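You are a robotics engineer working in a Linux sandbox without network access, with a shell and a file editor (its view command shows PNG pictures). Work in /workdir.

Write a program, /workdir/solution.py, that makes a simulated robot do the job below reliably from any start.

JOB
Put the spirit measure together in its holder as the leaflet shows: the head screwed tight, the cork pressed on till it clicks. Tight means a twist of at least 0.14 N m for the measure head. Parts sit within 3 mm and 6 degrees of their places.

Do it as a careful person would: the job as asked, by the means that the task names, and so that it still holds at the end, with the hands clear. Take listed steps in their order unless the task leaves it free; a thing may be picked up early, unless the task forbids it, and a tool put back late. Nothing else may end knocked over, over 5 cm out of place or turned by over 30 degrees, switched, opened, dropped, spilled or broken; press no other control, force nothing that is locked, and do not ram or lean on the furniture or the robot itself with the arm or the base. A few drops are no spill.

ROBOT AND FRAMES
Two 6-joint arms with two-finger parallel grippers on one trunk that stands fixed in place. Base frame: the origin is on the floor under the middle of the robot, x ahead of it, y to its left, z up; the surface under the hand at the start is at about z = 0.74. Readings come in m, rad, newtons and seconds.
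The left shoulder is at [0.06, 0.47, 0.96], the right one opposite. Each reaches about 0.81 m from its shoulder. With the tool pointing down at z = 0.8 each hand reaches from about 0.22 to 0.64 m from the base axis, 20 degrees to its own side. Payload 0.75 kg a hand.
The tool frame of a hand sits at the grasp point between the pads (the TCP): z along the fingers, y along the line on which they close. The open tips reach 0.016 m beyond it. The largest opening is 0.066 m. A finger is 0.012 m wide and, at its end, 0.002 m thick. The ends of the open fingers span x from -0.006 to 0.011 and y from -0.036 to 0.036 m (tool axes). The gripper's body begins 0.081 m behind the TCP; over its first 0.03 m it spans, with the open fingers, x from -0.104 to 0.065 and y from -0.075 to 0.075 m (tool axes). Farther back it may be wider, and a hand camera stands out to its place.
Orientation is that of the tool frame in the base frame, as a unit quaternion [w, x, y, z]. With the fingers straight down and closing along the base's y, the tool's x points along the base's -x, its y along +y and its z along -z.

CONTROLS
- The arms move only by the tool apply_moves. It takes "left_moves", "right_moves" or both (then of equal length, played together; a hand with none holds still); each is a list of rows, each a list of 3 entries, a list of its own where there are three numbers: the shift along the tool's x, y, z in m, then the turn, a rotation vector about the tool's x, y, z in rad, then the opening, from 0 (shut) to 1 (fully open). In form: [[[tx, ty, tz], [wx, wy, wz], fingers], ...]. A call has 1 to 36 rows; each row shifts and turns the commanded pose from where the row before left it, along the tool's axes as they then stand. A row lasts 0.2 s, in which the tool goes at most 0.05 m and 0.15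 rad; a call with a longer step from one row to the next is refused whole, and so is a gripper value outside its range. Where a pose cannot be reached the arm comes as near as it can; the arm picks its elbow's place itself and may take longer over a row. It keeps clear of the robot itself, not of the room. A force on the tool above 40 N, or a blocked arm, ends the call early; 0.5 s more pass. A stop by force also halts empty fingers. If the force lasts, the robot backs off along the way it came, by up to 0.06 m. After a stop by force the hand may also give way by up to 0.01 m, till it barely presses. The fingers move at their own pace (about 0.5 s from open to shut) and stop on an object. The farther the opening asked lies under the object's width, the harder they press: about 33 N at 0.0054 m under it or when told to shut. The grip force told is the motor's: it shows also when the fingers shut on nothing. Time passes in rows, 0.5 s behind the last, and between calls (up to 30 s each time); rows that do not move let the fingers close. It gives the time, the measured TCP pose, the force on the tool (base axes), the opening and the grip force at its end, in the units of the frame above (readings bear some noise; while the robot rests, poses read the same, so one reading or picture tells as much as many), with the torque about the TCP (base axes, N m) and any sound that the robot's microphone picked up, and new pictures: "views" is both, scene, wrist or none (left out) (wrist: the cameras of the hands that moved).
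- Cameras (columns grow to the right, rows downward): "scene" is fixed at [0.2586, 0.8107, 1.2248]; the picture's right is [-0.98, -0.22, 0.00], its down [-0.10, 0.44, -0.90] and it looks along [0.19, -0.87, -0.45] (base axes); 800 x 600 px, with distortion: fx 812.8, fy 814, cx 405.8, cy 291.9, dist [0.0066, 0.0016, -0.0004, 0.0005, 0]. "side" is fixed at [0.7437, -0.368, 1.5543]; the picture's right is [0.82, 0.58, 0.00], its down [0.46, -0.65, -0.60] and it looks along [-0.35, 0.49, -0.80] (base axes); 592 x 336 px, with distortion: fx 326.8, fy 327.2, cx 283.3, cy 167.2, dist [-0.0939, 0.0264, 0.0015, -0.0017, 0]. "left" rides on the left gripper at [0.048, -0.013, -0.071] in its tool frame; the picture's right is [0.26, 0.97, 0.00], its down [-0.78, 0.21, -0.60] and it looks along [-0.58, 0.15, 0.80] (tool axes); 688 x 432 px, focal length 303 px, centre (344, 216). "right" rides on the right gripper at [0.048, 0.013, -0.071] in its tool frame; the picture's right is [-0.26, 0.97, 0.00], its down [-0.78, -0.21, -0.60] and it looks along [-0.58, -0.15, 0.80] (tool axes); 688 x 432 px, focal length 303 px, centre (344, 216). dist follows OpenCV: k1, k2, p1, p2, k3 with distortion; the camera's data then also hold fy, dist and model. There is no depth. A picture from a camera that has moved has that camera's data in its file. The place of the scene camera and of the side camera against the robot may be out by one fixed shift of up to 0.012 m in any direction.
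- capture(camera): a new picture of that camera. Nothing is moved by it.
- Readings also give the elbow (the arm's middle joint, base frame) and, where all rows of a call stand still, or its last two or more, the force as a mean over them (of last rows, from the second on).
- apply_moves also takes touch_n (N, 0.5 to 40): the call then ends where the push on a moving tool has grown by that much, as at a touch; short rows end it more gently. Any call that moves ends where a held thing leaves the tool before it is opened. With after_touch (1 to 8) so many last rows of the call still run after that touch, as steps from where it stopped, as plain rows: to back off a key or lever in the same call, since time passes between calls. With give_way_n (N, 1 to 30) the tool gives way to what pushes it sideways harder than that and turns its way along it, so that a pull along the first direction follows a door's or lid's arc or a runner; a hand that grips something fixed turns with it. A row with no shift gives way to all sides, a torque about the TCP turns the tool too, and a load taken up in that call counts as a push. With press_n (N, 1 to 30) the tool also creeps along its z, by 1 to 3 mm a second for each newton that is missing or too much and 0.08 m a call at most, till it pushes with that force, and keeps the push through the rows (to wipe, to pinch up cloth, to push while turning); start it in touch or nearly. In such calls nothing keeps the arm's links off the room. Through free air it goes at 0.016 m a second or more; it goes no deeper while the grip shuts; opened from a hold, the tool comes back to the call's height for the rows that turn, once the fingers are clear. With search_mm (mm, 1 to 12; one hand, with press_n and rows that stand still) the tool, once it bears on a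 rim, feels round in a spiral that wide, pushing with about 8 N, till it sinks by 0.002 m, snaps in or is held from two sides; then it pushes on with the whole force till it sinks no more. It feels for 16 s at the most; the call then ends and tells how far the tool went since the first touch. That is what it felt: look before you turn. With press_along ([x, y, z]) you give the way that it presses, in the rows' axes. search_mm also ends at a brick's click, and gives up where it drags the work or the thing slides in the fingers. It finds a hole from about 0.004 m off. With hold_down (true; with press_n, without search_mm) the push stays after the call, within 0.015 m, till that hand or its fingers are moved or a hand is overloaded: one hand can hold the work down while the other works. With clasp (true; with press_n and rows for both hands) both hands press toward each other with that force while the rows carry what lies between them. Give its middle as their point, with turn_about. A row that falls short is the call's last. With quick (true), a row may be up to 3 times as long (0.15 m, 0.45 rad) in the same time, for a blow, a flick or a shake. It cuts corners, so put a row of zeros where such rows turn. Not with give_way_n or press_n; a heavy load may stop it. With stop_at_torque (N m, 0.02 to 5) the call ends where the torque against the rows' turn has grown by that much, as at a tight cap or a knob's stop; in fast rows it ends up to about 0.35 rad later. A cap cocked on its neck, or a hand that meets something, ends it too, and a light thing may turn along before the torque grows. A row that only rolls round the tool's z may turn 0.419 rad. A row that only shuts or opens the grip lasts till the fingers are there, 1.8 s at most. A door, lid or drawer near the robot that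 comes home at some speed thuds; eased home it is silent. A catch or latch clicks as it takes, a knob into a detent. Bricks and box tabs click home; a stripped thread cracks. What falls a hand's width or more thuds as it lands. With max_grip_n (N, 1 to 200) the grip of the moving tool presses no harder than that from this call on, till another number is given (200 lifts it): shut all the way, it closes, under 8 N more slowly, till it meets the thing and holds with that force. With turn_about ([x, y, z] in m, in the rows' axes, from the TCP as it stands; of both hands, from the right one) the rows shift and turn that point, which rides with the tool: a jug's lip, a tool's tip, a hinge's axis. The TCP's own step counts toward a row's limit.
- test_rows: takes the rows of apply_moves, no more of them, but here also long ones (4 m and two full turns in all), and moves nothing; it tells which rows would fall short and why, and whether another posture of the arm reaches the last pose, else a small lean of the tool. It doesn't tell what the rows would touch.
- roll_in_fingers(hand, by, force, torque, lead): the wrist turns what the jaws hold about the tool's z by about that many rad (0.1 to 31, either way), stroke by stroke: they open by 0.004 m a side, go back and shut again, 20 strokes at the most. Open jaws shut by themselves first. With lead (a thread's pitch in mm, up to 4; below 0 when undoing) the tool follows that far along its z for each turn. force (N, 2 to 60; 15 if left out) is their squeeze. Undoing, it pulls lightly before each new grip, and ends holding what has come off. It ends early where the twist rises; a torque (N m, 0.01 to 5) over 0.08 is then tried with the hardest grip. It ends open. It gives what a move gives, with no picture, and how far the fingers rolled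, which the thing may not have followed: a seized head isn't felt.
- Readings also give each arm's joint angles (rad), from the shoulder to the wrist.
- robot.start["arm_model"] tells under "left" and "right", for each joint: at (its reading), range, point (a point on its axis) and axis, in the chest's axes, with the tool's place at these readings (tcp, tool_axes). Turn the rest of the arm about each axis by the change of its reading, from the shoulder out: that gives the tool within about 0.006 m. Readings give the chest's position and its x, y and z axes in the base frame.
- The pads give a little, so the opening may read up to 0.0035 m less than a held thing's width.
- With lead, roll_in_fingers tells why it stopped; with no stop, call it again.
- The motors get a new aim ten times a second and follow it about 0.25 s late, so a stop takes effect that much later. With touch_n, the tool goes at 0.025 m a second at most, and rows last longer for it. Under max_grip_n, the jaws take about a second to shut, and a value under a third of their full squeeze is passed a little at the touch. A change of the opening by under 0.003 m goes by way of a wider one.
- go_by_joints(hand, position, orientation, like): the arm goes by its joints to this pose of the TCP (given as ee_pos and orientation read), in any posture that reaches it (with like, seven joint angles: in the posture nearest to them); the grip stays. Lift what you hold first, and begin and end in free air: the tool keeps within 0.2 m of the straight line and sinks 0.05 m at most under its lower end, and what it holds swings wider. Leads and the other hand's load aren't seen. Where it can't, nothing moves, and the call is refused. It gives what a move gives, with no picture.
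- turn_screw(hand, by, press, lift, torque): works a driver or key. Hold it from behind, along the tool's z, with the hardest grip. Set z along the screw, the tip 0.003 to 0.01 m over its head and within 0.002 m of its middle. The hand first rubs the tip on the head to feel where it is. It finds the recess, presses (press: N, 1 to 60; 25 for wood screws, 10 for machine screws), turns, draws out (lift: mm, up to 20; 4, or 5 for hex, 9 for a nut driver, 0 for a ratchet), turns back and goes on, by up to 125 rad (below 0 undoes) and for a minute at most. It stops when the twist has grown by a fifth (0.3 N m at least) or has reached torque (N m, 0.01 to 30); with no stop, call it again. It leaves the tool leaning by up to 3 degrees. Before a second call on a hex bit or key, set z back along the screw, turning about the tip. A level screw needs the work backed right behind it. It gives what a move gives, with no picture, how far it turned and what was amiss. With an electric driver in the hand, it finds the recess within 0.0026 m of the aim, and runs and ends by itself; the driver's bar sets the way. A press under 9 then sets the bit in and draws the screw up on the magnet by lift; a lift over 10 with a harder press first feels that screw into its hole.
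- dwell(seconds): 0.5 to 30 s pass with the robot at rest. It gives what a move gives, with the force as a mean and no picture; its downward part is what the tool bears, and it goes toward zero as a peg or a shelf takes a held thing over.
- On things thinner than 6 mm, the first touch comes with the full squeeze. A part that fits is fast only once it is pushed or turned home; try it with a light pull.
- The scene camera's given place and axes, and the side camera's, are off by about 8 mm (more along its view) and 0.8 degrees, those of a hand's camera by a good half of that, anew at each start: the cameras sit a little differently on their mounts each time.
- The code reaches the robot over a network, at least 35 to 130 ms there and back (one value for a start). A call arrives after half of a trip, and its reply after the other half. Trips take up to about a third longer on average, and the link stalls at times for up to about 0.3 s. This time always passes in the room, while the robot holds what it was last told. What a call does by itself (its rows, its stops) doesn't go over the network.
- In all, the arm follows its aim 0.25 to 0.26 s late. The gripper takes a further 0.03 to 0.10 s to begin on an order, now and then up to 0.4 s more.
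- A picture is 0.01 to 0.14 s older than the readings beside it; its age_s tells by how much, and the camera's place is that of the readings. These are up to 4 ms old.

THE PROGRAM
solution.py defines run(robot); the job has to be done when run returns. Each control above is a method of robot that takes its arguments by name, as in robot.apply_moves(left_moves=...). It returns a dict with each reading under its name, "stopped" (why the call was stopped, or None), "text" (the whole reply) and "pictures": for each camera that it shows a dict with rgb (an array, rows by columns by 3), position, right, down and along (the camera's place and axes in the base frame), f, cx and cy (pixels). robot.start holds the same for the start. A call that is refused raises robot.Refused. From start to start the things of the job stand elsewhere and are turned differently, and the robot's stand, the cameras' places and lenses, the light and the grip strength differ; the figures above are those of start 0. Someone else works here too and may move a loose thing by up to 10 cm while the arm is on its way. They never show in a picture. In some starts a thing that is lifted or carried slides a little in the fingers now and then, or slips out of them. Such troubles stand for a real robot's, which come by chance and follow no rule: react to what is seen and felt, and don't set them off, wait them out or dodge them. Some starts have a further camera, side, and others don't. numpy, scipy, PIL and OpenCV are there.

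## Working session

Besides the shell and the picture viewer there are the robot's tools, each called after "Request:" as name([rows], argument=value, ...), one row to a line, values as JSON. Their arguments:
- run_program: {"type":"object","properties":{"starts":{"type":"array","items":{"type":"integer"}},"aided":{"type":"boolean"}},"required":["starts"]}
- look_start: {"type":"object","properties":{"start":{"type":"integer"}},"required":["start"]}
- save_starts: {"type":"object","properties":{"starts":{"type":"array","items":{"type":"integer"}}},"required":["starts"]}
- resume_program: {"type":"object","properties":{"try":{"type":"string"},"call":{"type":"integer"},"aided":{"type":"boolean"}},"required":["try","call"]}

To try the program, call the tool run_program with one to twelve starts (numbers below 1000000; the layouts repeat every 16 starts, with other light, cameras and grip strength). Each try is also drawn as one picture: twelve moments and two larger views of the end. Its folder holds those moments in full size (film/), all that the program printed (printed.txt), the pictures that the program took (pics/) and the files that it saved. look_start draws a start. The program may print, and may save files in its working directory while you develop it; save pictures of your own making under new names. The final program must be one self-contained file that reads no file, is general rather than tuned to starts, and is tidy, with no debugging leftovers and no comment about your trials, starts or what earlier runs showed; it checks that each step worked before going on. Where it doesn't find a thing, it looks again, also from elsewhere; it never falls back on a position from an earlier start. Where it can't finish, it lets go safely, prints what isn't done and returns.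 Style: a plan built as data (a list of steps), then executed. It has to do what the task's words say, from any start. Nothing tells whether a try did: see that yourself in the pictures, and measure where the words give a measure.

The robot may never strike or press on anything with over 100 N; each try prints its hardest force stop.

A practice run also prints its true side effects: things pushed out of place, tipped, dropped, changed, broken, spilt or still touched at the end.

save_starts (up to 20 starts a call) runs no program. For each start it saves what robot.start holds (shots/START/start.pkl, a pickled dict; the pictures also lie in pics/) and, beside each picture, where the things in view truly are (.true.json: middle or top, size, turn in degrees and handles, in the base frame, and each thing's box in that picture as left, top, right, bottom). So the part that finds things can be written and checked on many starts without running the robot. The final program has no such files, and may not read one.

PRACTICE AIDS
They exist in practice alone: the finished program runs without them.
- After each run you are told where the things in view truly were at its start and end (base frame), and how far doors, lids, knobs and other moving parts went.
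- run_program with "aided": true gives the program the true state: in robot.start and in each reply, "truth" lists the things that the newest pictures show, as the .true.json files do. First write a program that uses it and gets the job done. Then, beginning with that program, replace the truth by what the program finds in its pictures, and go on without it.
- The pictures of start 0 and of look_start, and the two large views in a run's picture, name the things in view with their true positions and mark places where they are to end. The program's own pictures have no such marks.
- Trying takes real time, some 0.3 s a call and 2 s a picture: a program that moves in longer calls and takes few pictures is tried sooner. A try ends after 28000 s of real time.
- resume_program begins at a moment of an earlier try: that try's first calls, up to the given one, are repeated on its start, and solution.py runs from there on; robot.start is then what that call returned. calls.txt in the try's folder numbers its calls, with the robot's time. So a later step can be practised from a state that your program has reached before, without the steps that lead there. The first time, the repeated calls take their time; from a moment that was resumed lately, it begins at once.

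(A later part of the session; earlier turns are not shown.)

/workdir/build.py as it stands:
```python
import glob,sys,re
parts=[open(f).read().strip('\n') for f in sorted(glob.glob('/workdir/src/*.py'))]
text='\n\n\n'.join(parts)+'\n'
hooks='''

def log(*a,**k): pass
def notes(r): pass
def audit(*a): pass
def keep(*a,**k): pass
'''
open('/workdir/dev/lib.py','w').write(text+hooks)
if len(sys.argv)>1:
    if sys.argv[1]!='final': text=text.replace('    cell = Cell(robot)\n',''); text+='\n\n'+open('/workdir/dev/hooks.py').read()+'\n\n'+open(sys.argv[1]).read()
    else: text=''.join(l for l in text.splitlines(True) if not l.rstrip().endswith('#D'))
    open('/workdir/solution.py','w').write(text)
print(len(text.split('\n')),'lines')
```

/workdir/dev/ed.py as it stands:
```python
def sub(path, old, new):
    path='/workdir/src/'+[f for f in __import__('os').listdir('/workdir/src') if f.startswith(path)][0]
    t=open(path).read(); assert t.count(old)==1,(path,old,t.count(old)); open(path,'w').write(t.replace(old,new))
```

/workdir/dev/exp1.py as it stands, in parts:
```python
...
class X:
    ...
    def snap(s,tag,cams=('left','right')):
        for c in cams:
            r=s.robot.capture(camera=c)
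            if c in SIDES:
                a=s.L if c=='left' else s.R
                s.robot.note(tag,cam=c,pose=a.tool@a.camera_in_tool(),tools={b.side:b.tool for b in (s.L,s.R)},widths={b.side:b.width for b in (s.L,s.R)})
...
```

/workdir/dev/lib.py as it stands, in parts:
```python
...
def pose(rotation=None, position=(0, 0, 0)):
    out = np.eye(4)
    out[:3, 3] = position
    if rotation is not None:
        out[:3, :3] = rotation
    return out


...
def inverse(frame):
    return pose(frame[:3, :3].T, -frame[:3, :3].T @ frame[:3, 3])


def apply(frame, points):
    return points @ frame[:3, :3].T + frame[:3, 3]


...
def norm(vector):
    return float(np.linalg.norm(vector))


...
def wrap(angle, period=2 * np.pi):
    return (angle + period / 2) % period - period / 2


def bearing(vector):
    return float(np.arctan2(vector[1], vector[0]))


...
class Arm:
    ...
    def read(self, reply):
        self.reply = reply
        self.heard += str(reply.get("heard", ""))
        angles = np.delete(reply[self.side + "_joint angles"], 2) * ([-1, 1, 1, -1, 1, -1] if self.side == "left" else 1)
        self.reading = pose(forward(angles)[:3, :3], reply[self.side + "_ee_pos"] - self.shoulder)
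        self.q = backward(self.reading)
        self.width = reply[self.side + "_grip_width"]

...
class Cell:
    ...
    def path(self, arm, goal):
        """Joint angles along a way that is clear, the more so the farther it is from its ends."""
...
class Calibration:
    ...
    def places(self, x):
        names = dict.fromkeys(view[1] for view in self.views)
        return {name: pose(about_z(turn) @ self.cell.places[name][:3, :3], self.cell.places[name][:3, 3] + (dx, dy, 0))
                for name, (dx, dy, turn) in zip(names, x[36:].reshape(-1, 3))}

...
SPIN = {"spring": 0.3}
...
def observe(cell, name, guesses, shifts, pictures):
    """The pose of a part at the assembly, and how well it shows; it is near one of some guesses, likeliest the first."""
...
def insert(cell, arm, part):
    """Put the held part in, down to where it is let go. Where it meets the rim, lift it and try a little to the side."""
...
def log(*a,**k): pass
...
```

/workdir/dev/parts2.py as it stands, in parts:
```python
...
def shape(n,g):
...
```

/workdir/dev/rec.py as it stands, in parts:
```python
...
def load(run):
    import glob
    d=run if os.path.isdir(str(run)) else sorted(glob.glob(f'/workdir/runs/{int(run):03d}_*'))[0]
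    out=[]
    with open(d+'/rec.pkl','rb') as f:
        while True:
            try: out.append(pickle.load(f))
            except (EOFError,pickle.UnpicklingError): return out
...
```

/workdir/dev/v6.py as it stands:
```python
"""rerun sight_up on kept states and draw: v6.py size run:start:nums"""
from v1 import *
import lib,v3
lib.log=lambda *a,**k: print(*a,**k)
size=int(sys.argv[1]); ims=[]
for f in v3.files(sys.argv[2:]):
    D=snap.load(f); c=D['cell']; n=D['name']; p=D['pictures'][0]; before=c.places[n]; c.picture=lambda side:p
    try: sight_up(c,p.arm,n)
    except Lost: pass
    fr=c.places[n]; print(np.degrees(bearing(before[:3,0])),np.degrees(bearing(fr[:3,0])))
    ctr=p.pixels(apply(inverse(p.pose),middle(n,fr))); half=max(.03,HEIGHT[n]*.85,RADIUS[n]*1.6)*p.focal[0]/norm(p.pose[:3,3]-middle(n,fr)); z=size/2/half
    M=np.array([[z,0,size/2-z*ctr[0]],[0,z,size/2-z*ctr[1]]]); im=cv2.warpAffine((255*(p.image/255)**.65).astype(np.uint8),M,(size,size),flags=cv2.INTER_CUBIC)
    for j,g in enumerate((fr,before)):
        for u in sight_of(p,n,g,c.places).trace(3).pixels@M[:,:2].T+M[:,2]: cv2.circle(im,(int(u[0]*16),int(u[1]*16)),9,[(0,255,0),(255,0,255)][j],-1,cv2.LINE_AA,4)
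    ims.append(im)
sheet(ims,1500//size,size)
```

```bash
cd /workdir/dev; cat v3.py; sed -n 1,30p v1.py; sed -n 110,255p ../src/30_vision.py
```

```text
"""rerun observe on kept states and draw the fitted outlines: v3.py size run:start:num ..."""
from v1 import *
import lib
np.set_printoptions(precision=2,suppress=True,linewidth=200)
def files(args):
    for a in args:
        r,s,ns=a.split(':')
        for n in ns.split(','): yield glob.glob(f'../runs/{int(r):03d}_start{s}*/keep/{int(n):03d}_*')[0]
O={}
lib.keep=lambda tag,cell,**k: O.__setitem__(tag,k.get('sights'))
def tiles(f,n,fr,size):
    S=O['overlay']; A=O['anchors']; m=len(A)//2; ims=[]
    for k in (0,1):
        ss=[S[k]]+A[k::2]; p=ss[0].picture
        ctr=p.pixels(apply(inverse(p.pose),middle(n,fr)-UP*.008)); half=max(.03,HEIGHT[n]*.75,RADIUS[n]*1.6)*p.focal[0]/norm(p.pose[:3,3]-fr[:3,3]); z=size/2/half
        M=np.array([[z,0,size/2-z*ctr[0]],[0,z,size/2-z*ctr[1]]]); im=cv2.warpAffine((255*(p.image/255)**.65).astype(np.uint8),M,(size,size),flags=cv2.INTER_CUBIC)
        for j,s in enumerate(ss):
            for u in s.trace(3).pixels@M[:,:2].T+M[:,2]: cv2.circle(im,(int(u[0]*16),int(u[1]*16)),9,[(0,255,0),(255,0,255),(255,255,0),(0,255,255)][j%4],-1,cv2.LINE_AA,4)
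        cv2.putText(im,f.split('/')[2][9:]+' '+f.split('/')[-1][:3],(2,12),0,.42,(255,255,255)); ims.append(im)
    return ims
if __name__=='__main__':
  size=int(sys.argv[1]); ims=[]
  lib.log=lambda *a,**k: print(*a,**k)
  for f in files(sys.argv[2:]):
    D=snap.load(f); c=D['cell']; n=D['name']; print(f.split('/')[2][9:],f.split('/')[-1][:3],end='')
    fr,sc=observe(c,n,D['guesses'],D['shifts'],D['pictures']); ims+=tiles(f,n,fr,size)
  sheet(ims,1500//size//2*2,size)
from dv import *
import snap,sys
from PIL import Image
def sheet(ims,cols,size):
    H=max(i.shape[0] for i in ims)
    rows=[np.hstack([np.pad(i,((0,H-i.shape[0]+2),(0,size+3-i.shape[1]),(0,0))) for i in (ims+[ims[0]*0]*cols)[k:k+cols]]) for k in range(0,len(ims),cols)]
    Image.fromarray(np.vstack(rows)).save('/workdir/pics/a.png')
if __name__=='__main__':
  ims=[]; size=int(sys.argv[1]); pad=int(sys.argv[2])
  for f in sys.argv[3:]:
    D=snap.load(f); c=D['cell']; n=D['name']
    for p in D['pictures']:
        fr=D['guesses'][0] if 'guesses' in D else c.places[n]
        ims.append(show(p,[sight_of(p,n,fr,c.places)],size=size,pad=pad,text=f.split('/')[-3][9:]+' '+f.split('/')[-1][:3]))
  sheet(ims,1500//size//2*2,size)
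        a, b, c = (across[rows, best + k] for k in range(3))
        return places[best] + np.clip(0.25 * (a - c) / np.minimum(a - 2 * b + c, -1e-6), -0.5, 0.5), clarity[rows, best]


class Shape:
    """A thing's form in its own frame, given in millimetres.

    profile: (radius, height) round a turned part; rings (radius, height), sides (radius, height,
    radius, height), lines and wires (points along them): the edges that show; faces: parallelograms that hide;
    solids: (half length, half width, bottom, top) of boxes, or (radius, bottom, top) of cylinders.
    """

    def __init__(self, profile=(), rings=(), sides=(), lines=(), wires=(), faces=(), solids=()):
        profile = np.reshape(profile, (-1, 2)) * MM
        self.cones = np.c_[profile[:-1], profile[1:]]
        self.rings = np.reshape(rings, (-1, 2)) * MM
        self.sides = np.reshape(sides, (-1, 4)) * MM
        self.lines = np.reshape(lines, (-1, 2, 3)) * MM
        self.wires = [np.multiply(wire, MM) for wire in wires]
        faces = np.reshape(faces, (-1, 3, 3)) * MM
        u, v = faces[:, 1] - faces[:, 0], faces[:, 2] - faces[:, 0]
        self.corners, self.flatten = faces[:, 0], np.linalg.inv(np.stack([u, v, np.cross(u, v)], 1))
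        self.solids = [np.multiply(solid, MM) for solid in solids]

    def outline(self, eye, spacing):
        """Points and directions along all edges, hidden or not, for an eye in the thing's frame."""
        lines, facing, points, directions = list(self.lines), bearing(eye), [], []
        for r0, z0, r1, z1 in self.sides:
            cosine = (r0 + (r1 - r0) * (eye[2] - z0) / (z1 - z0)) / (norm(eye[:2]) + 1e-9)
            for sign in (-1, 1) if abs(cosine) < 1 else ():
                lines.append(np.array([[r0, 0, z0], [r1, 0, z1]]) @ about_z(facing + sign * np.arccos(cosine)).T)
        for a, b in lines:
            count = max(1, round(norm(b - a) / spacing))
            points.append(a + np.outer((np.arange(count) + 0.5) / count, b - a))
            directions.append(np.tile(unit(b - a), (count, 1)))
        for radius, z in self.rings:
            angles = facing + np.linspace(0, 2 * np.pi, max(8, int(2 * np.pi * radius / spacing)), endpoint=False)
            points.append(np.c_[radius * np.cos(angles), radius * np.sin(angles), np.full(len(angles), z)])
            directions.append(np.c_[-np.sin(angles), np.cos(angles), 0 * angles])
        for wire in self.wires:
            every = max(1, round(spacing / norm(wire[1] - wire[0])))
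            along, ways = wire[::every], unit(np.gradient(wire, axis=0))[::every]
            points += [along + sign * WIRE_RADIUS * unit(np.cross(ways, eye - along)) for sign in (-1, 1)]
            directions += [ways, ways]
        return np.vstack(points), np.vstack(directions)

    def hides(self, points, eye):
        """Which points the thing hides from the eye."""
        rays, hidden = eye - points, np.zeros(len(points), bool)
        least = 0.6 * MM / np.linalg.norm(rays, axis=1)
        with np.errstate(all="ignore"):
            r0, z0, r1, z1 = self.cones.T[..., None]
            z1 = z1 + 2e-5 * (z1 == z0)
            slope = (r1 - r0) / (z1 - z0)
            radius = r0 + slope * (points[:, 2] - z0)
            a = (rays[:, :2] ** 2).sum(1) - (slope * rays[:, 2]) ** 2
            b = (points[:, :2] * rays[:, :2]).sum(1) - radius * slope * rays[:, 2]
            root = np.sqrt(b * b - a * ((points[:, :2] ** 2).sum(1) - radius ** 2))
            for t in ((-b - root) / a, (root - b) / a):
                share = (points[:, 2] + t * rays[:, 2] - z0) / (z1 - z0)
                hidden |= ((t > least) & (t < 1) & (share > 0) & (share < 1)).any(0)
            start, way = (points - self.corners[:, None]) @ self.flatten, rays @ self.flatten
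            t = -start[..., 2] / way[..., 2]
            hit = start[..., :2] + t[..., None] * way[..., :2]
            return hidden | ((t > least) & (t < 1) & (np.abs(hit - 0.5) < 0.5).all(2)).any(0)

    def distance(self, points):
        """How far points in the thing's frame are from it."""
        nearest = np.full(len(points), 9.0)
        for *half, bottom, top in self.solids:
            level = np.abs(points[:, :2]) if len(half) == 2 else np.hypot(points[:, :1], points[:, 1:2])
            out = np.c_[level - half, np.maximum(bottom - points[:, 2], points[:, 2] - top)]
            nearest = np.minimum(nearest, np.linalg.norm(np.maximum(out, 0), axis=1) + np.minimum(out.max(1), 0))
        return nearest

    def clouds(self):
        """Points round each of the solids."""
        clouds = []
        for *half, bottom, top in self.solids:
            level = (lattice([-1, 1], np.linspace(-1, 1, 7)) * half if len(half) == 2 else
                     np.array([about_z(angle)[:2, 0] for angle in np.arange(12) * np.pi / 6]) * half)
            clouds.append(np.vstack([np.c_[level, np.full(len(level), z)] for z in np.linspace(bottom, top, 3)]))
        return clouds


class Sight:
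    """A shape as one picture should show it; `frame` and the frames of `others` are in the camera's."""

    def __init__(self, picture, shape, frame, others=()):
        self.picture, self.shape, self.frame, self.others = picture, shape, frame, others

    def trace(self, spacing=4, everywhere=False):
        """Find the visible points of the outline, their pixels and their normals."""
        eye = inverse(self.frame)[:3, 3]
        points, directions = self.shape.outline(eye, spacing * norm(eye) / self.picture.focal[0])
        seen = apply(self.frame, points)
        keep = (everywhere | self.picture.shows(seen)) & ~self.shape.hides(points, eye)
        for shape, frame in self.others:
            keep[keep] = ~shape.hides(apply(inverse(frame), seen[keep]), inverse(frame)[:3, 3])
        self.points, self.seen = points[keep], seen[keep]
        self.pixels = self.picture.pixels(self.seen)
        ahead = self.picture.pixels(apply(self.frame, self.points + 1e-4 * directions[keep]))
        self.normals = unit(ahead - self.pixels)[:, ::-1] * [-1, 1]
        return self

    def match(self, shifts, blur):
        """For many shifts in the camera's frame: the outline's summed agreement with the edges, and its points in view."""
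        x, y = self.normals.T
        weights = np.zeros((len(x), 3, 2), np.float32)
        weights[:, 0, 0], weights[:, 1, 0], weights[:, 2, 1] = x * x - y * y, 2 * x * y, 1
        seen, maps, sums = self.seen.astype(np.float32), self.picture.directions(blur), []
        for batch in np.array_split(shifts.astype(np.float32), len(shifts) * len(seen) // 100000 + 1):
            values = sample(maps, self.picture.pixels(batch[:, None] + seen))
            sums.append(values.reshape(len(batch), -1) @ weights.reshape(-1, 2))
        return np.vstack(sums).T


def fit(sights, sigma, reaches, start=None):
    """Find the x, near zero within sigma, for which the outlines sights(x) lie on the pictures' edges.

    Gives x, its information matrix, and for each sight the points on an edge and the points in view.
    """
    prior = np.diag(1 / np.square(sigma))
    x = np.zeros(len(prior)) if start is None else np.array(start, float)
    for reach in reaches:
        nudged, rows = [sights(x + 1e-6 * axis) for axis in np.eye(len(x))], []
        for k, sight in enumerate(sights(x)):
            picture = sight.trace().picture
            moves = np.array([picture.pixels(apply(other[k].frame, sight.points)) for other in nudged]) - sight.pixels
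            rows.append(((moves * sight.normals).sum(2).T / 1e-6, *picture.edges(sight.pixels, sight.normals, reach)))
        slopes, offsets, clarity = (np.concatenate(column) for column in zip(*rows))
        step, scale = np.zeros(len(x)), max(0.5, reach / 4)
        for _ in range(4):
            weights = clarity / (scale ** 2 + (offsets - slopes @ step) ** 2) / 4
            information = slopes.T @ (slopes * weights[:, None]) + prior
            step = np.linalg.solve(information, slopes.T @ (weights * offsets) - prior @ x)
        x = x + step
    tally = np.array([((clear * (np.abs(off - slope @ step) < 0.9)).sum(), len(off)) for slope, off, clear in rows])
    return x, information, tally


def share(tally):
    """The part of an outline that lies on edges; few points in view count for little."""
    hits, points = np.reshape(tally, (-1, 2)).sum(0)
    return hits / (points + 8)
```

```bash
cd /workdir/dev; python v3.py 370 28:55:8,9 ; python - <<'EOF'
from v1 import *
import lib
for f in ('001_check_1','003_sight_up_body','004_sight_up_body'):
    D=snap.load(f'/workdir/runs/028_start55/keep/{f}.pkl'); c=D['cell']; print({k:(round(np.degrees(bearing(v[:3,0]))),v[:2,3].round(3)) for k,v in c.places.items() if k in('body','holder')})
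EOF
cp ../pics/a.png /tmp/b.png; python v6.py 370 28:55:3,4; python -c "
import cv2,numpy as np
a=cv2.imread('/tmp/b.png');b=cv2.imread('/workdir/pics/a.png');w=min(a.shape[1],b.shape[1]);cv2.imwrite('/tmp/a.png',np.vstack([a[:,:w],b[:,:w]]))"
```

```text
55 008  anchors 9/18 116/173 | body 0.5 156/228 74/207 moved [ 0.6  0.4 -0.8] axis [-0.    0.01] size [-0.6  3.3]
55 009  anchors 7/10 120/180 | body 0.45 154/227 54/223 moved [-0.1 -0.6  1.1] axis [ 0.01 -0.02] size [-1.5  1.4]
{'holder': (-1, array([0.481, 0.074])), 'body': (102, array([0.591, 0.234]))}
{'holder': (-1, array([0.481, 0.074])), 'body': (102, array([0.591, 0.234]))}
{'holder': (-1, array([0.481, 0.074])), 'body': (102, array([0.59 , 0.233]))}
  sight body 0.71 [-0.6 -0.6  0. ]
101.62330773367317 101.62330640935352
  sight body 0.66 [ 0.3 -0.  -0.6]
101.62330628039214 101.62330292971501
```

View /tmp/a.png

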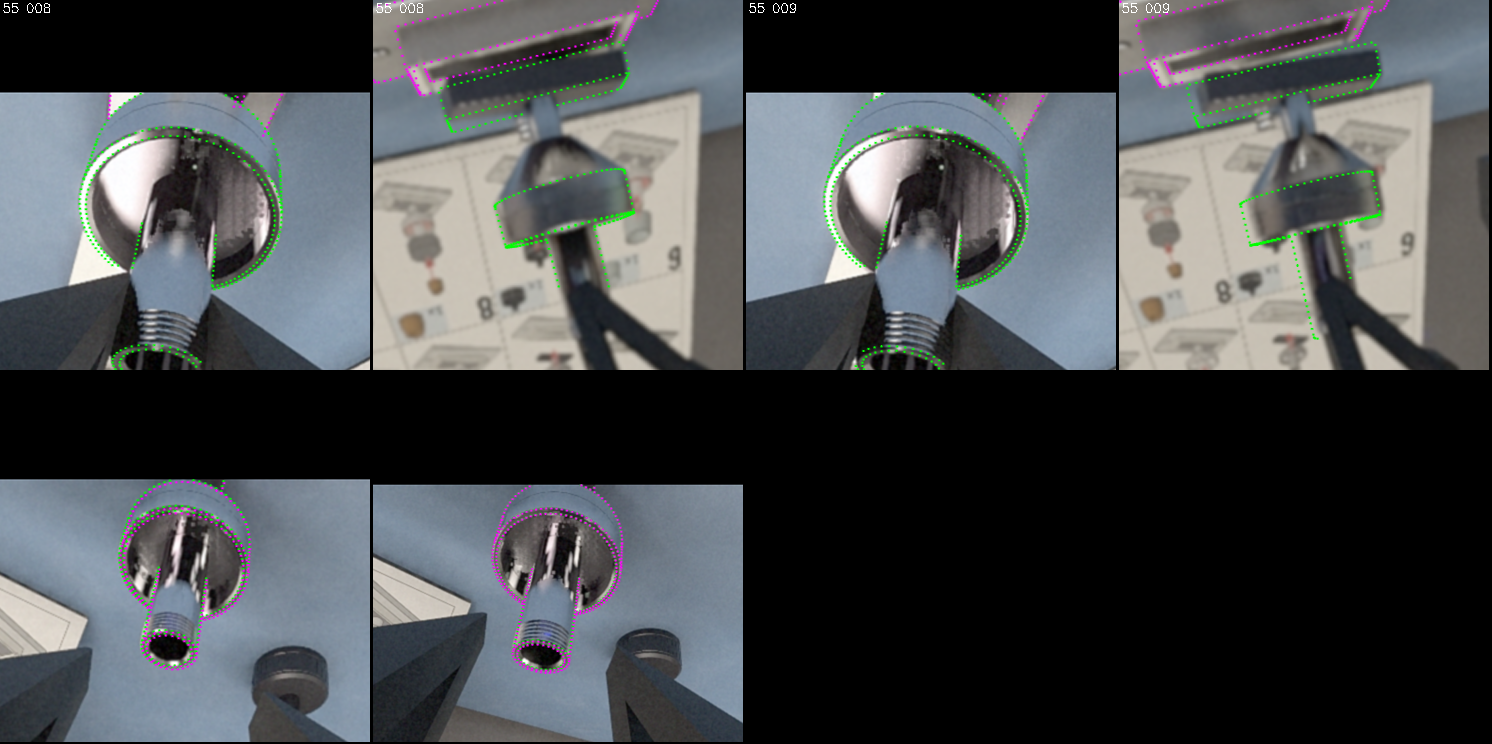

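```bash
cd /workdir/dev; cat > y1.py <<'EOF'
from v1 import *
import lib,re,time
lib.SPIN['body']=float(sys.argv[1])
for d in sys.argv[2:]:
    L=open(d+'/log.txt').read().split('\n'); L=L[:[i for i,l in enumerate(L) if l.startswith('  in True')][0]]
    Y=[float(l.split(']')[1].split()[0]) for l in L if 'TRUE body' in l]; fs=sorted(glob.glob(d+'/keep/*observe_body*'))[:len(Y)]
    out=[]; view=None
    for f,y in list(zip(fs,Y))[:7]:
        D=snap.load(f); c=D['cell']; g=D['guesses'][0]
        if norm((g-c.places['holder'])[:2,3])>.03: continue
        fr,sc=observe(c,'body',D['guesses'],D['shifts'],D['pictures'])
        e=lambda fr: np.degrees(wrap(bearing(fr[:3,0])-bearing(c.places['holder'][:3,0])-np.radians(y-90),np.pi))
        out.append('%.0f>%.1f'%(e(g),e(fr)))
        view=view or ['az %2.0f el %2.0f'%(np.degrees(np.arctan2(*np.abs(r[1::-1]))),np.degrees(np.arcsin(r[2]/norm(r)))) for r in [apply(inverse(g),p.pose[:3,3]) for p in D['pictures']]]
    print(d[8:],view,' '.join(out),flush=True)
EOF
(python y1.py 0.06 ../runs/028_* > /tmp/o1) & python y1.py 0.06 ../runs/024_* > /tmp/o2; wait; cat /tmp/o1 /tmp/o2
```

```text
028_start48 ['az  8 el 66', 'az 89 el 12'] 0>-1.1 -0>-1.4 -0>0.4
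028_start50 ['az 59 el 56', 'az 28 el 20'] 0>-1.7 -0>0.5 3>1.1 3>2.6 3>1.8 4>3.1 3>4.6
028_start51 ['az 61 el 59', 'az 16 el 15'] 1>2.1 1>0.3 1>0.6
028_start53 ['az 39 el 58', 'az 73 el 11'] 1>1.4 2>1.1 3>0.9 3>1.4 1>-0.6
028_start55 ['az 84 el 62', 'az  5 el 16'] 15>12.8 14>10.0 14>11.6 15>13.2 15>13.0
028_start58 ['az 10 el 47', 'az 87 el 21'] -1>-1.1 -1>-1.3 -1>-0.7
028_start59 ['az 37 el 65', 'az 72 el 13'] 1>-0.4 1>-0.6 1>-0.5
028_start60 ['az 73 el 55', 'az 13 el  9'] -3>-3.1 -3>-1.5 -2>-1.8
028_start61 ['az 27 el 63', 'az 75 el 11'] -0>0.6 -0>-0.3 -1>-1.5
028_start63 ['az 41 el 53', 'az 69 el 18'] -1>-2.4 -1>-2.1 -1>0.4
024_start17 ['az 21 el 59', 'az 87 el  8'] 1>-0.3 1>0.0 1>0.7
024_start20 ['az 10 el 59', 'az 82 el 14'] -1>0.2 -1>1.0 -1>0.6
024_start22 ['az 21 el 55', 'az 86 el 12'] -0>-0.7 -0>-1.2 -0>0.3
024_start24 ['az 30 el 66', 'az 82 el  9'] -1>-2.4 -1>-0.9 -1>-1.9
024_start25 ['az 17 el 58', 'az 87 el  8'] -2>-0.7 -2>0.2 -2>-1.0 -2>-1.8 -1>-1.8
024_start27 ['az 34 el 68', 'az 76 el 18'] -0>-0.9 -0>-0.8 0>0.3
024_start29 ['az 25 el 61', 'az 74 el 12'] -0>-0.7 -0>-1.5 -0>-0.2
024_start30 ['az 87 el 55', 'az 16 el 20'] 2>1.8 2>1.0 3>1.7 3>0.0 3>0.8 3>0.6 3>0.5
024_start31 ['az 38 el 55', 'az 68 el 19'] -0>-2.6 0>-1.1 0>1.6
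024_start37 ['az 40 el 57', 'az 78 el 19'] -1>-0.9 -1>-1.1 -0>-0.3
```

```bash
cd /workdir; for s in 63 61; do echo == $s; awk '/^FIT spring/{f=1} /^FIT plunger/{exit} f' runs/028_start$s/log.txt | grep -vE '^  (land|line_up|sight|down)' | sed 's/anchors.*|/|/; s/size.*//' | cut -c1-130 | awk '/TRUE/{print "      " $0;next}{printf "%s\n",$0}' | head -30; done; ls runs/028_start63/keep | sed -n 10,22p | tr '\n' ' '; ls runs/028_start61/keep | sed -n 10,20p | tr '\n' ' '
```

```text
== 63
FIT spring right 0.42 tilt 0.48 t 161.7
  grip spring True 0.0105 17.8
  watch 25 [-0.1   0.17  0.02] own [-0.07 -0.05  0.06]
  | spring 0.38 92/205 11/31 moved [-2.1  0.3  6.4] axis [-0.03 -0.01] 
         TRUE spring [0.531, -0.016, 0.863] 50.0 1 err [-8.5 -4.8  3.6] body err [-3.8 -0.5  0. ] 0
  | spring 0.39 91/202 8/20 moved [-0.7 -0.3  0.8] axis [-0.01 -0.04] 
         TRUE spring [0.536, -0.016, 0.855] 50.0 1 err [-9.4 -5.7  4.2] body err [-3.8 -0.5  0. ] 0
  in False [ 0.1  0.5 45.7] axis [-0.03 -0.03] t 213.8
  | spring 0.4 116/232 24/72 moved [5.1 3.5 2. ] axis [0.01 0.02] 
         TRUE spring [0.533, -0.017, 0.869] 49.0 1 err [-4.  -1.6 -0.8] body err [-3.8 -0.5  0. ] 0
  | spring 0.44 134/237 22/59 moved [ 0.1  0.6 -0. ] axis [-0.02 -0.03] 
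         TRUE spring [0.531, -0.019, 0.86] 50.0 3 err [-4.1 -1.  -1. ] body err [-3.8 -0.5  0. ] 0
  in False [ 0.   1.  46.7] axis [-0.03 -0.03] t 233.1
  | spring 0.44 127/242 33/80 moved [ 0.2  0.5 -0. ] axis [0.01 0.  ] 
         TRUE spring [0.527, -0.022, 0.864] 49.0 1 err [-4.3 -0.6  0.2] body err [-3.8 -0.5  0. ] 0
  | spring 0.49 137/240 30/64 moved [ 0.   0.3 -0.4] axis [-0.01 -0.02] 
         TRUE spring [0.532, -0.019, 0.859] 50.0 2 err [-3.9 -0.8 -0.5] body err [-3.8 -0.5  0. ] 0
  in False [ 0.1  1.3 46.2] axis [-0.03 -0.04] t 260.2
  | spring 0.46 131/238 35/85 moved [-0.8 -0.3 -0.2] axis [-0.  0.] 
         TRUE spring [0.529, -0.021, 0.863] 49.0 1 err [-5.1 -1.7 -1.2] body err [-3.8 -0.5  0. ] 0
  | spring 0.4 132/240 21/70 moved [0.7 0.6 1.5] axis [-0.   -0.01] 
         TRUE spring [0.531, -0.022, 0.86] 49.0 2 err [-3.4  0.2  0.2] body err [-3.8 -0.5  0. ] 0
  in False [-0.3  0.4 46.7] axis [-0.02 -0.03] t 295.9
  | spring 0.48 134/242 38/80 moved [ 0.7 -0.1 -0.5] axis [0.01 0.02] 
         TRUE spring [0.528, -0.022, 0.87] 49.0 1 err [-3.1 -0.3 -0.8] body err [-3.8 -0.5  0. ] 0
  | spring 0.43 120/238 35/88 moved [ 0.5  0.4 -0. ] axis [-0.01 -0.01] 
         TRUE spring [0.53, -0.02, 0.859] 49.0 2 err [-3.6 -0.4 -0.4] body err [-3.8 -0.5  0. ] 0
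  in False [ 0.1  1.1 46.3] axis [-0.02 -0.02] t 324.1
  | spring 0.43 123/241 39/100 moved [ 0.3  0.1 -0.4] axis [0.01 0.01] 
         TRUE spring [0.526, -0.021, 0.861] 49.0 1 err [-2.9 -0.7 -0.4] body err [-3.8 -0.5  0. ] 0
== 61
FIT spring right 0.96 tilt 0.73 t 162.2
  grip spring True 0.0106 17.7
  watch 25 [-0.22  0.08  0.04] own [-0.04 -0.07  0.04]
  | spring 0.45 164/369 32/62 moved [-1.5  2.4  2.5] axis [-0.02 -0.  ] 
         TRUE spring [0.48, 0.083, 0.867] 112.0 2 err [-3.1 -2.5  0.4] body err [-2.3 -1.8  0. ] 0
  | spring 0.44 121/252 27/57 moved [-0.1  0.2 -0.2] axis [-0.   -0.01] 
         TRUE spring [0.482, 0.08, 0.856] 112.0 0 err [-3.3 -2.1  0.6] body err [-2.3 -1.8  0. ] 0
  in False [-0.5  0.4 49.2] axis [-0.01 -0.02] t 225.8
  | spring 0.47 146/265 28/64 moved [ 1.1  1.2 -0.7] axis [-0.01  0.02] 
         TRUE spring [0.479, 0.079, 0.862] 111.0 2 err [-2.4 -1.2 -0.3] body err [-1.3 -0.8  0. ] 0
  | spring 0.46 138/264 30/65 moved [ 0.2  0.4 -0.2] axis [-0.01 -0.01] 
         TRUE spring [0.482, 0.079, 0.858] 111.0 1 err [-2.2 -0.5  0.4] body err [-1.3 -0.8  0. ] 0
  in False [-0.4  0.6 48.5] axis [-0.02 -0.03] t 255.6
  | spring 0.45 166/397 30/55 moved [-0.3 -0.6  1.2] axis [0.02 0.03] 
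         TRUE spring [0.479, 0.077, 0.863] 111.0 2 err [-3.  -1.7  0.3] body err [-2.3 -0.8  0. ] 0
  | spring 0.45 200/398 29/66 moved [ 0.3  0.1 -0.4] axis [-0.01 -0.  ] 
         TRUE spring [0.482, 0.081, 0.859] 111.0 1 err [-1.9 -1.6 -0. ] body err [-2.3 -0.8  0. ] 0
  in False [ 0.1  1.5 49. ] axis [-0.02 -0.03] t 283.4
  | spring 0.46 139/263 27/60 moved [ 0.2  0.3 -0.3] axis [-0.  0.] 
         TRUE spring [0.479, 0.079, 0.863] 110.0 1 err [-2.3 -1.8  0.1] body err [-1.3 -0.8  0. ] 0
  | spring 0.48 141/266 35/72 moved [ 0.3  0.8 -0.1] axis [ 0.   -0.01] 
         TRUE spring [0.482, 0.078, 0.859] 110.0 0 err [-2.  -0.9 -0.3] body err [-1.3 -0.8  0. ] 0
  in False [-0.8 -0.2 48.7] axis [-0.02 -0.02] t 312.4
  | spring 0.51 144/264 36/66 moved [-0.2 -1.2  0.1] axis [0.01 0.03] 
         TRUE spring [0.479, 0.075, 0.864] 110.0 3 err [-2.  -1.6 -0.1] body err [-2.3 -0.8  0. ] 0
  | spring 0.49 136/264 37/71 moved [0.1 0.5 0.1] axis [0.   0.01] 
         TRUE spring [0.48, 0.08, 0.859] 109.0 1 err [-1.8 -1.  -0.8] body err [-2.3 -0.8  0. ] 0
  | spring 0.34 89/182 10/40 moved [-0.7  0.8  0.4] axis [-0.01 -0.02] 
         TRUE spring [0.483, 0.081, 0.846] 109.0 0 err [-3.1 -0.3 -0.8] body err [-3.3 -1.8  0. ] 1
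  in True [ 0.8  2.3 41.5] axis [-0.   -0.02] t 345.5
010_sight_up_spring.pkl 011_sight_up_spring.pkl 012_observe_spring.pkl 013_observe_spring.pkl 014_observe_spring.pkl 015_observe_spring.pkl 016_observe_spring.pkl 017_observe_spring.pkl 018_observe_spring.pkl 019_observe_spring.pkl 020_observe_spring.pkl 021_observe_spring.pkl 022_observe_spring.pkl 010_sight_up_spring.pkl 011_sight_up_spring.pkl 012_observe_spring.pkl 013_observe_spring.pkl 014_observe_spring.pkl 015_observe_spring.pkl 016_observe_spring.pkl 017_observe_spring.pkl 018_observe_spring.pkl 019_observe_spring.pkl 020_observe_spring.pkl 
```

```bash
cd /workdir; for p in head chamber body plunger cork; do echo "== $p"; for d in runs/028_* runs/024_*; do awk -v p=$p '/^FIT/{f=($2==p)} f&&/^SEATED/{gsub(/[()\[\],]|array|SEATED/,""); gsub(/ +/," "); printf "%s |",$0}' $d/log.txt; done; echo; done; grep -h -A1 '^SCREW ' runs/02[48]_*/log.txt | grep sight | awk '{printf "%s %s%s%s%s |",$3,$4,$5,$6,$7}'; echo; grep -h 'TRUE head' runs/028_*/log.txt | awk '{print $7}' | sort | uniq -c
```

```text
== head
 0.2 0.3 0.2 0.01 | -0. 0.2 -0.3 0.01 | -0.1 0.3 0.1 0.01 | 0.3 0.1 -0.3 0.0 | 0.4 -0. -0.3 0.0 | 1.4 -0.3 1.6 0.1 | -0.9 0.2 1.5 0.01 | 0.3 0. 0.2 0.01 | 0.3 -0. -0.5 0.0 | 0.4 -0. -0.6 0.01 | 0.6 -0.1 -0.5 0.0 | -0.1 -0.2 -0.3 0.01 | -0.1 -0.1 -0.9 0.0 | 0.4 0.4 -0.3 0.01 | 0.7 -0.1 -0.5 0.01 | -0.2 -0.2 -0.3 0.0 |
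== chamber
 0.4 0.3 0.2 0.01 | 0.3 0.7 0.1 0.01 | 0. 0.6 0.2 0.0 | 0.9 -0.4 0.4 0.0 | 0.1 0.2 0.7 0.01 | -0.1 0.9 0.2 0.01 | -0.8 -0.3 0.5 0.01 | -0.1 -0.3 0.3 0.02 | -0.9 0.4 0.8 0.01 | -0.7 1.2 0.3 0.01 | -0.2 0.7 0.2 0.01 | 0.4 -0.4 0.5 0.01 | -0.8 0. 0.2 0.01 | 0.5 0.3 0.2 0.01 | -0.4 0.9 0.7 0.01 | -0.3 0.9 0.1 0.01 |
== body
 -0.7 -0.1 -1.1 0.03 | 0. 0.5 -0.8 0.01 | 0.4 0. -0.8 0.01 | 0.2 0.3 -0.6 0.01 | -0. -0.5 -1.1 0.0 | -0.3 -0.2 -0.5 0.01 | -0.2 0.6 -0.7 0.01 | 0.1 -0.1 -0.4 0.01 | -0.1 -0.2 -1.2 0.01 | 0.6 -0.2 -0.8 0.01 | 1.3 -0.4 -1.2 0.01 | -0.1 -0.6 -1. 0.02 | 0.1 -0.6 -1.4 0.0 | 0.8 -1.1 -1.4 0.0 | 1.1 0.1 -0.7 0.02 | 0. -0.1 -0.8 0.01 | -0.1 -0.1 -0.9 0.0 | 0.1 1.5 -0. 0.02 | -0.1 -0.7 -0.7 0.0 | -0.5 -0.2 -0.7 0.01 |
== plunger
 -0.4 0.5 -1.1 0.01 | 0.3 0.6 -0.7 0.01 | 0.3 0.2 -1. 0.01 | -0.6 1.2 0.1 0.01 | 1.2 -0.3 -2.4 0.0 | -1.4 -0.1 0.3 0.0 | 0.2 -0.8 -0.9 0.01 | 0.4 0.7 -0.9 0.01 | -0.4 -0.3 -1.1 0.0 | 0.1 -0.2 -1. 0.01 | -0.5 -0.1 -1. 0.01 | 0.6 1.3 -2.1 0.0 | -0.7 0.5 -1.2 0.0 | 0.7 -0.7 -1.5 0.0 | 0.1 -0.5 -1.1 0.01 | 0.3 0. -0.6 0.0 | 0. 0.1 2.4 0.01 | 0.1 -0.2 -0.8 0.01 |
== cork
 -0.1 0. -0.5 0.0 | 0.1 -0. -0.6 0.0 | 0. 0.1 -0.6 0.0 | 0.2 0.3 -0.7 0.0 | 0.1 -0. -0.5 0.01 | 0.1 -0.1 -0.4 0.01 | 0. 0.1 -0.5 0.01 | 0. -0.1 -0.3 0.01 | 0.1 0.1 -0.5 0.0 | 0.1 0. -0.5 0.0 | -0. -0.1 -0.6 0.0 | 0.1 -0. -0.5 0.0 | -0.1 -0.1 -0.8 0.02 | 0.1 0. -0.5 0.0 | 0.1 -0. -0.4 0.01 |
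0.8 [-0.-0.90.1] |0.69 [0.2-1.8-0.7] |0.74 [0.8-1.-0.9] |0.66 [-0.1-0.8-1.9] |0.68 [2.4-1.4-1. |0.62 [1.2-1.1-1.6] |0.53 [1.-0.7-0.3] |0.48 [0.4-1.7-1.2] |0.46 [0.6-0.40.1] |0.51 [0.2-1.4-1.1] |0.78 [1.3-0.5-0.2] |0.62 [1.4-0.-0.7] |0.59 [0.8-0.20.3] |0.72 [0.2-1.8-0.8] |0.75 [1.3-0.5-0.2] |0.8 [0.30.40.] |0.67 [-0.6-0.1-0.1] |0.29 [1.4-1.70.7] |0.63 [0.2-0.70.5] |0.72 [1.40.70.3] |0.69 [0.8-0.8-0.1] |0.69 [1.4-0.1-1. |
     30 0
     16 1
      1 2
      1 3
      1 5
```

```bash
cd /workdir/dev; python - <<'EOF'
import sys; sys.path.insert(0,'.')
from ed import sub
sub('82','SPIN = {"spring": 0.3}','SPIN = {"spring": 0.3, "body": 0.04}')
sub('82','(0, -0.15, 0.15, -0.3, 0.3)','(0, -0.1, 0.1, -0.2, 0.2, -0.3, 0.3)')
sub('82','+ 0.4 * spin','+ 0.15 * spin')
EOF
cd ..; python build.py; cd dev; (python y1.py 0.04 ../runs/028_* > /tmp/o1) & python y1.py 0.04 ../runs/024_* > /tmp/o2; wait; cat /tmp/o1 /tmp/o2 | cut -d']' -f2
```

```text
2067 lines
 0>-1.0 -0>-1.3 -0>0.4
 0>-1.6 -0>0.5 3>2.0 3>2.1 3>2.4 4>4.4 3>4.5
 1>2.1 1>1.8 1>0.6
 1>1.4 2>1.2 3>0.9 3>1.4 1>-0.5
 15>13.1 14>12.1 14>12.7 15>13.8 15>13.9
 -1>-1.1 -1>-1.3 -1>-0.8
 1>-0.4 1>-0.6 1>-0.5
 -3>-3.0 -3>-1.7 -2>-1.8
 -0>0.5 -0>-0.3 -1>-1.4
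 -1>-2.4 -1>-2.0 -1>0.4
 1>-0.3 1>-0.0 1>0.7
 -1>0.2 -1>1.0 -1>0.6
 -0>-0.7 -0>-1.2 -0>0.3
 -1>-2.5 -1>-0.9 -1>-1.9
 -2>-0.7 -2>0.3 -2>-1.0 -2>-1.9 -1>-0.6
 -0>-0.8 -0>-0.8 0>0.3
 -0>-0.7 -0>-1.4 -0>-0.2
 2>2.0 2>1.1 3>1.8 3>0.5 3>1.0 3>0.9 3>0.6
 -0>-2.6 0>-1.1 0>1.6
 -1>-0.9 -1>-1.1 -0>-0.3
```

```bash
cd /workdir; awk '/^FIT seal/{f=1} f' runs/028_start55/log.txt | head -12 | cut -c1-150; cat runs/028_start55/calls.txt | sed -n 444,462p | cut -c1-200; ls runs/028_start55/keep | grep -n "sight_up_seal" | head -4; grep -h "creep blocked" runs/028_*/log.txt | sort | uniq -c
```

```text
FIT seal right 0.79 tilt 0.6 t 599.8
  sight seal 0.32 [-0.5  4.4  0.7]
  sight seal 0.31 [-2.1  5.6  0.4]
  creep blocked 3.7
  grip seal False 0.0622 0.0
LOST seal
find again seal [np.float64(0.5911854085307511)] [[ 0.      0.      1.    ]
 [ 0.4445 -0.1734  0.758 ]]
FIT seal right 0.46 tilt 0.6 t 637.2
  sight seal 0.73 [ 2.4  1.3 -0.4]
  sight seal 0.77 [-0.1 -0.2 -0.5]
  grip seal True 0.0411 3.7
444 599.8 s dwell
445 606.2 s apply_moves
446 608.8 s apply_moves
447 608.9 s capture
448 610.3 s apply_moves
449 610.4 s capture
450 611.8 s apply_moves
451 612.8 s apply_moves
452 613.5 s apply_moves
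453 614.3 s apply_moves
454 615.0 s apply_moves
455 615.7 s apply_moves
456 616.5 s apply_moves
457 617.2 s apply_moves
458 618.0 s apply_moves
459 618.7 s apply_moves
460 619.4 s apply_moves
461 620.2 s apply_moves
462 620.9 s apply_moves
51:051_sight_up_seal.pkl
52:052_sight_up_seal.pkl
53:053_sight_up_seal.pkl
54:054_sight_up_seal.pkl
      2   creep blocked 3.7
```

```bash
cd /workdir; ls; wc -l src/*; cat build.py; cat dev/ed.py
```

```text
build.py
dev
pics
runs
shots
solution.py
src
src_024
start0
   37 src/00_head.py
   83 src/10_geometry.py
  212 src/20_arm.py
  255 src/30_vision.py
  122 src/40_shapes.py
  137 src/50_cell.py
  144 src/60_find.py
  152 src/70_calibrate.py
  101 src/75_survey.py
  116 src/80_plan.py
  178 src/82_watch.py
  276 src/85_actions.py
  170 src/87_fasten.py
   57 src/95_job.py
 2040 total
import glob,sys,re
parts=[open(f).read().strip('\n') for f in sorted(glob.glob('/workdir/src/*.py'))]
text='\n\n\n'.join(parts)+'\n'
hooks='''

def log(*a,**k): pass
def notes(r): pass
def audit(*a): pass
def keep(*a,**k): pass
'''
open('/workdir/dev/lib.py','w').write(text+hooks)
if len(sys.argv)>1:
    if sys.argv[1]!='final': text=text.replace('    cell = Cell(robot)\n',''); text+='\n\n'+open('/workdir/dev/hooks.py').read()+'\n\n'+open(sys.argv[1]).read()
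    else: text=''.join(l for l in text.splitlines(True) if not l.rstrip().endswith('#D'))
    open('/workdir/solution.py','w').write(text)
print(len(text.split('\n')),'lines')
def sub(path, old, new):
    path='/workdir/src/'+[f for f in __import__('os').listdir('/workdir/src') if f.startswith(path)][0]
    t=open(path).read(); assert t.count(old)==1,(path,old,t.count(old)); open(path,'w').write(t.replace(old,new))
```

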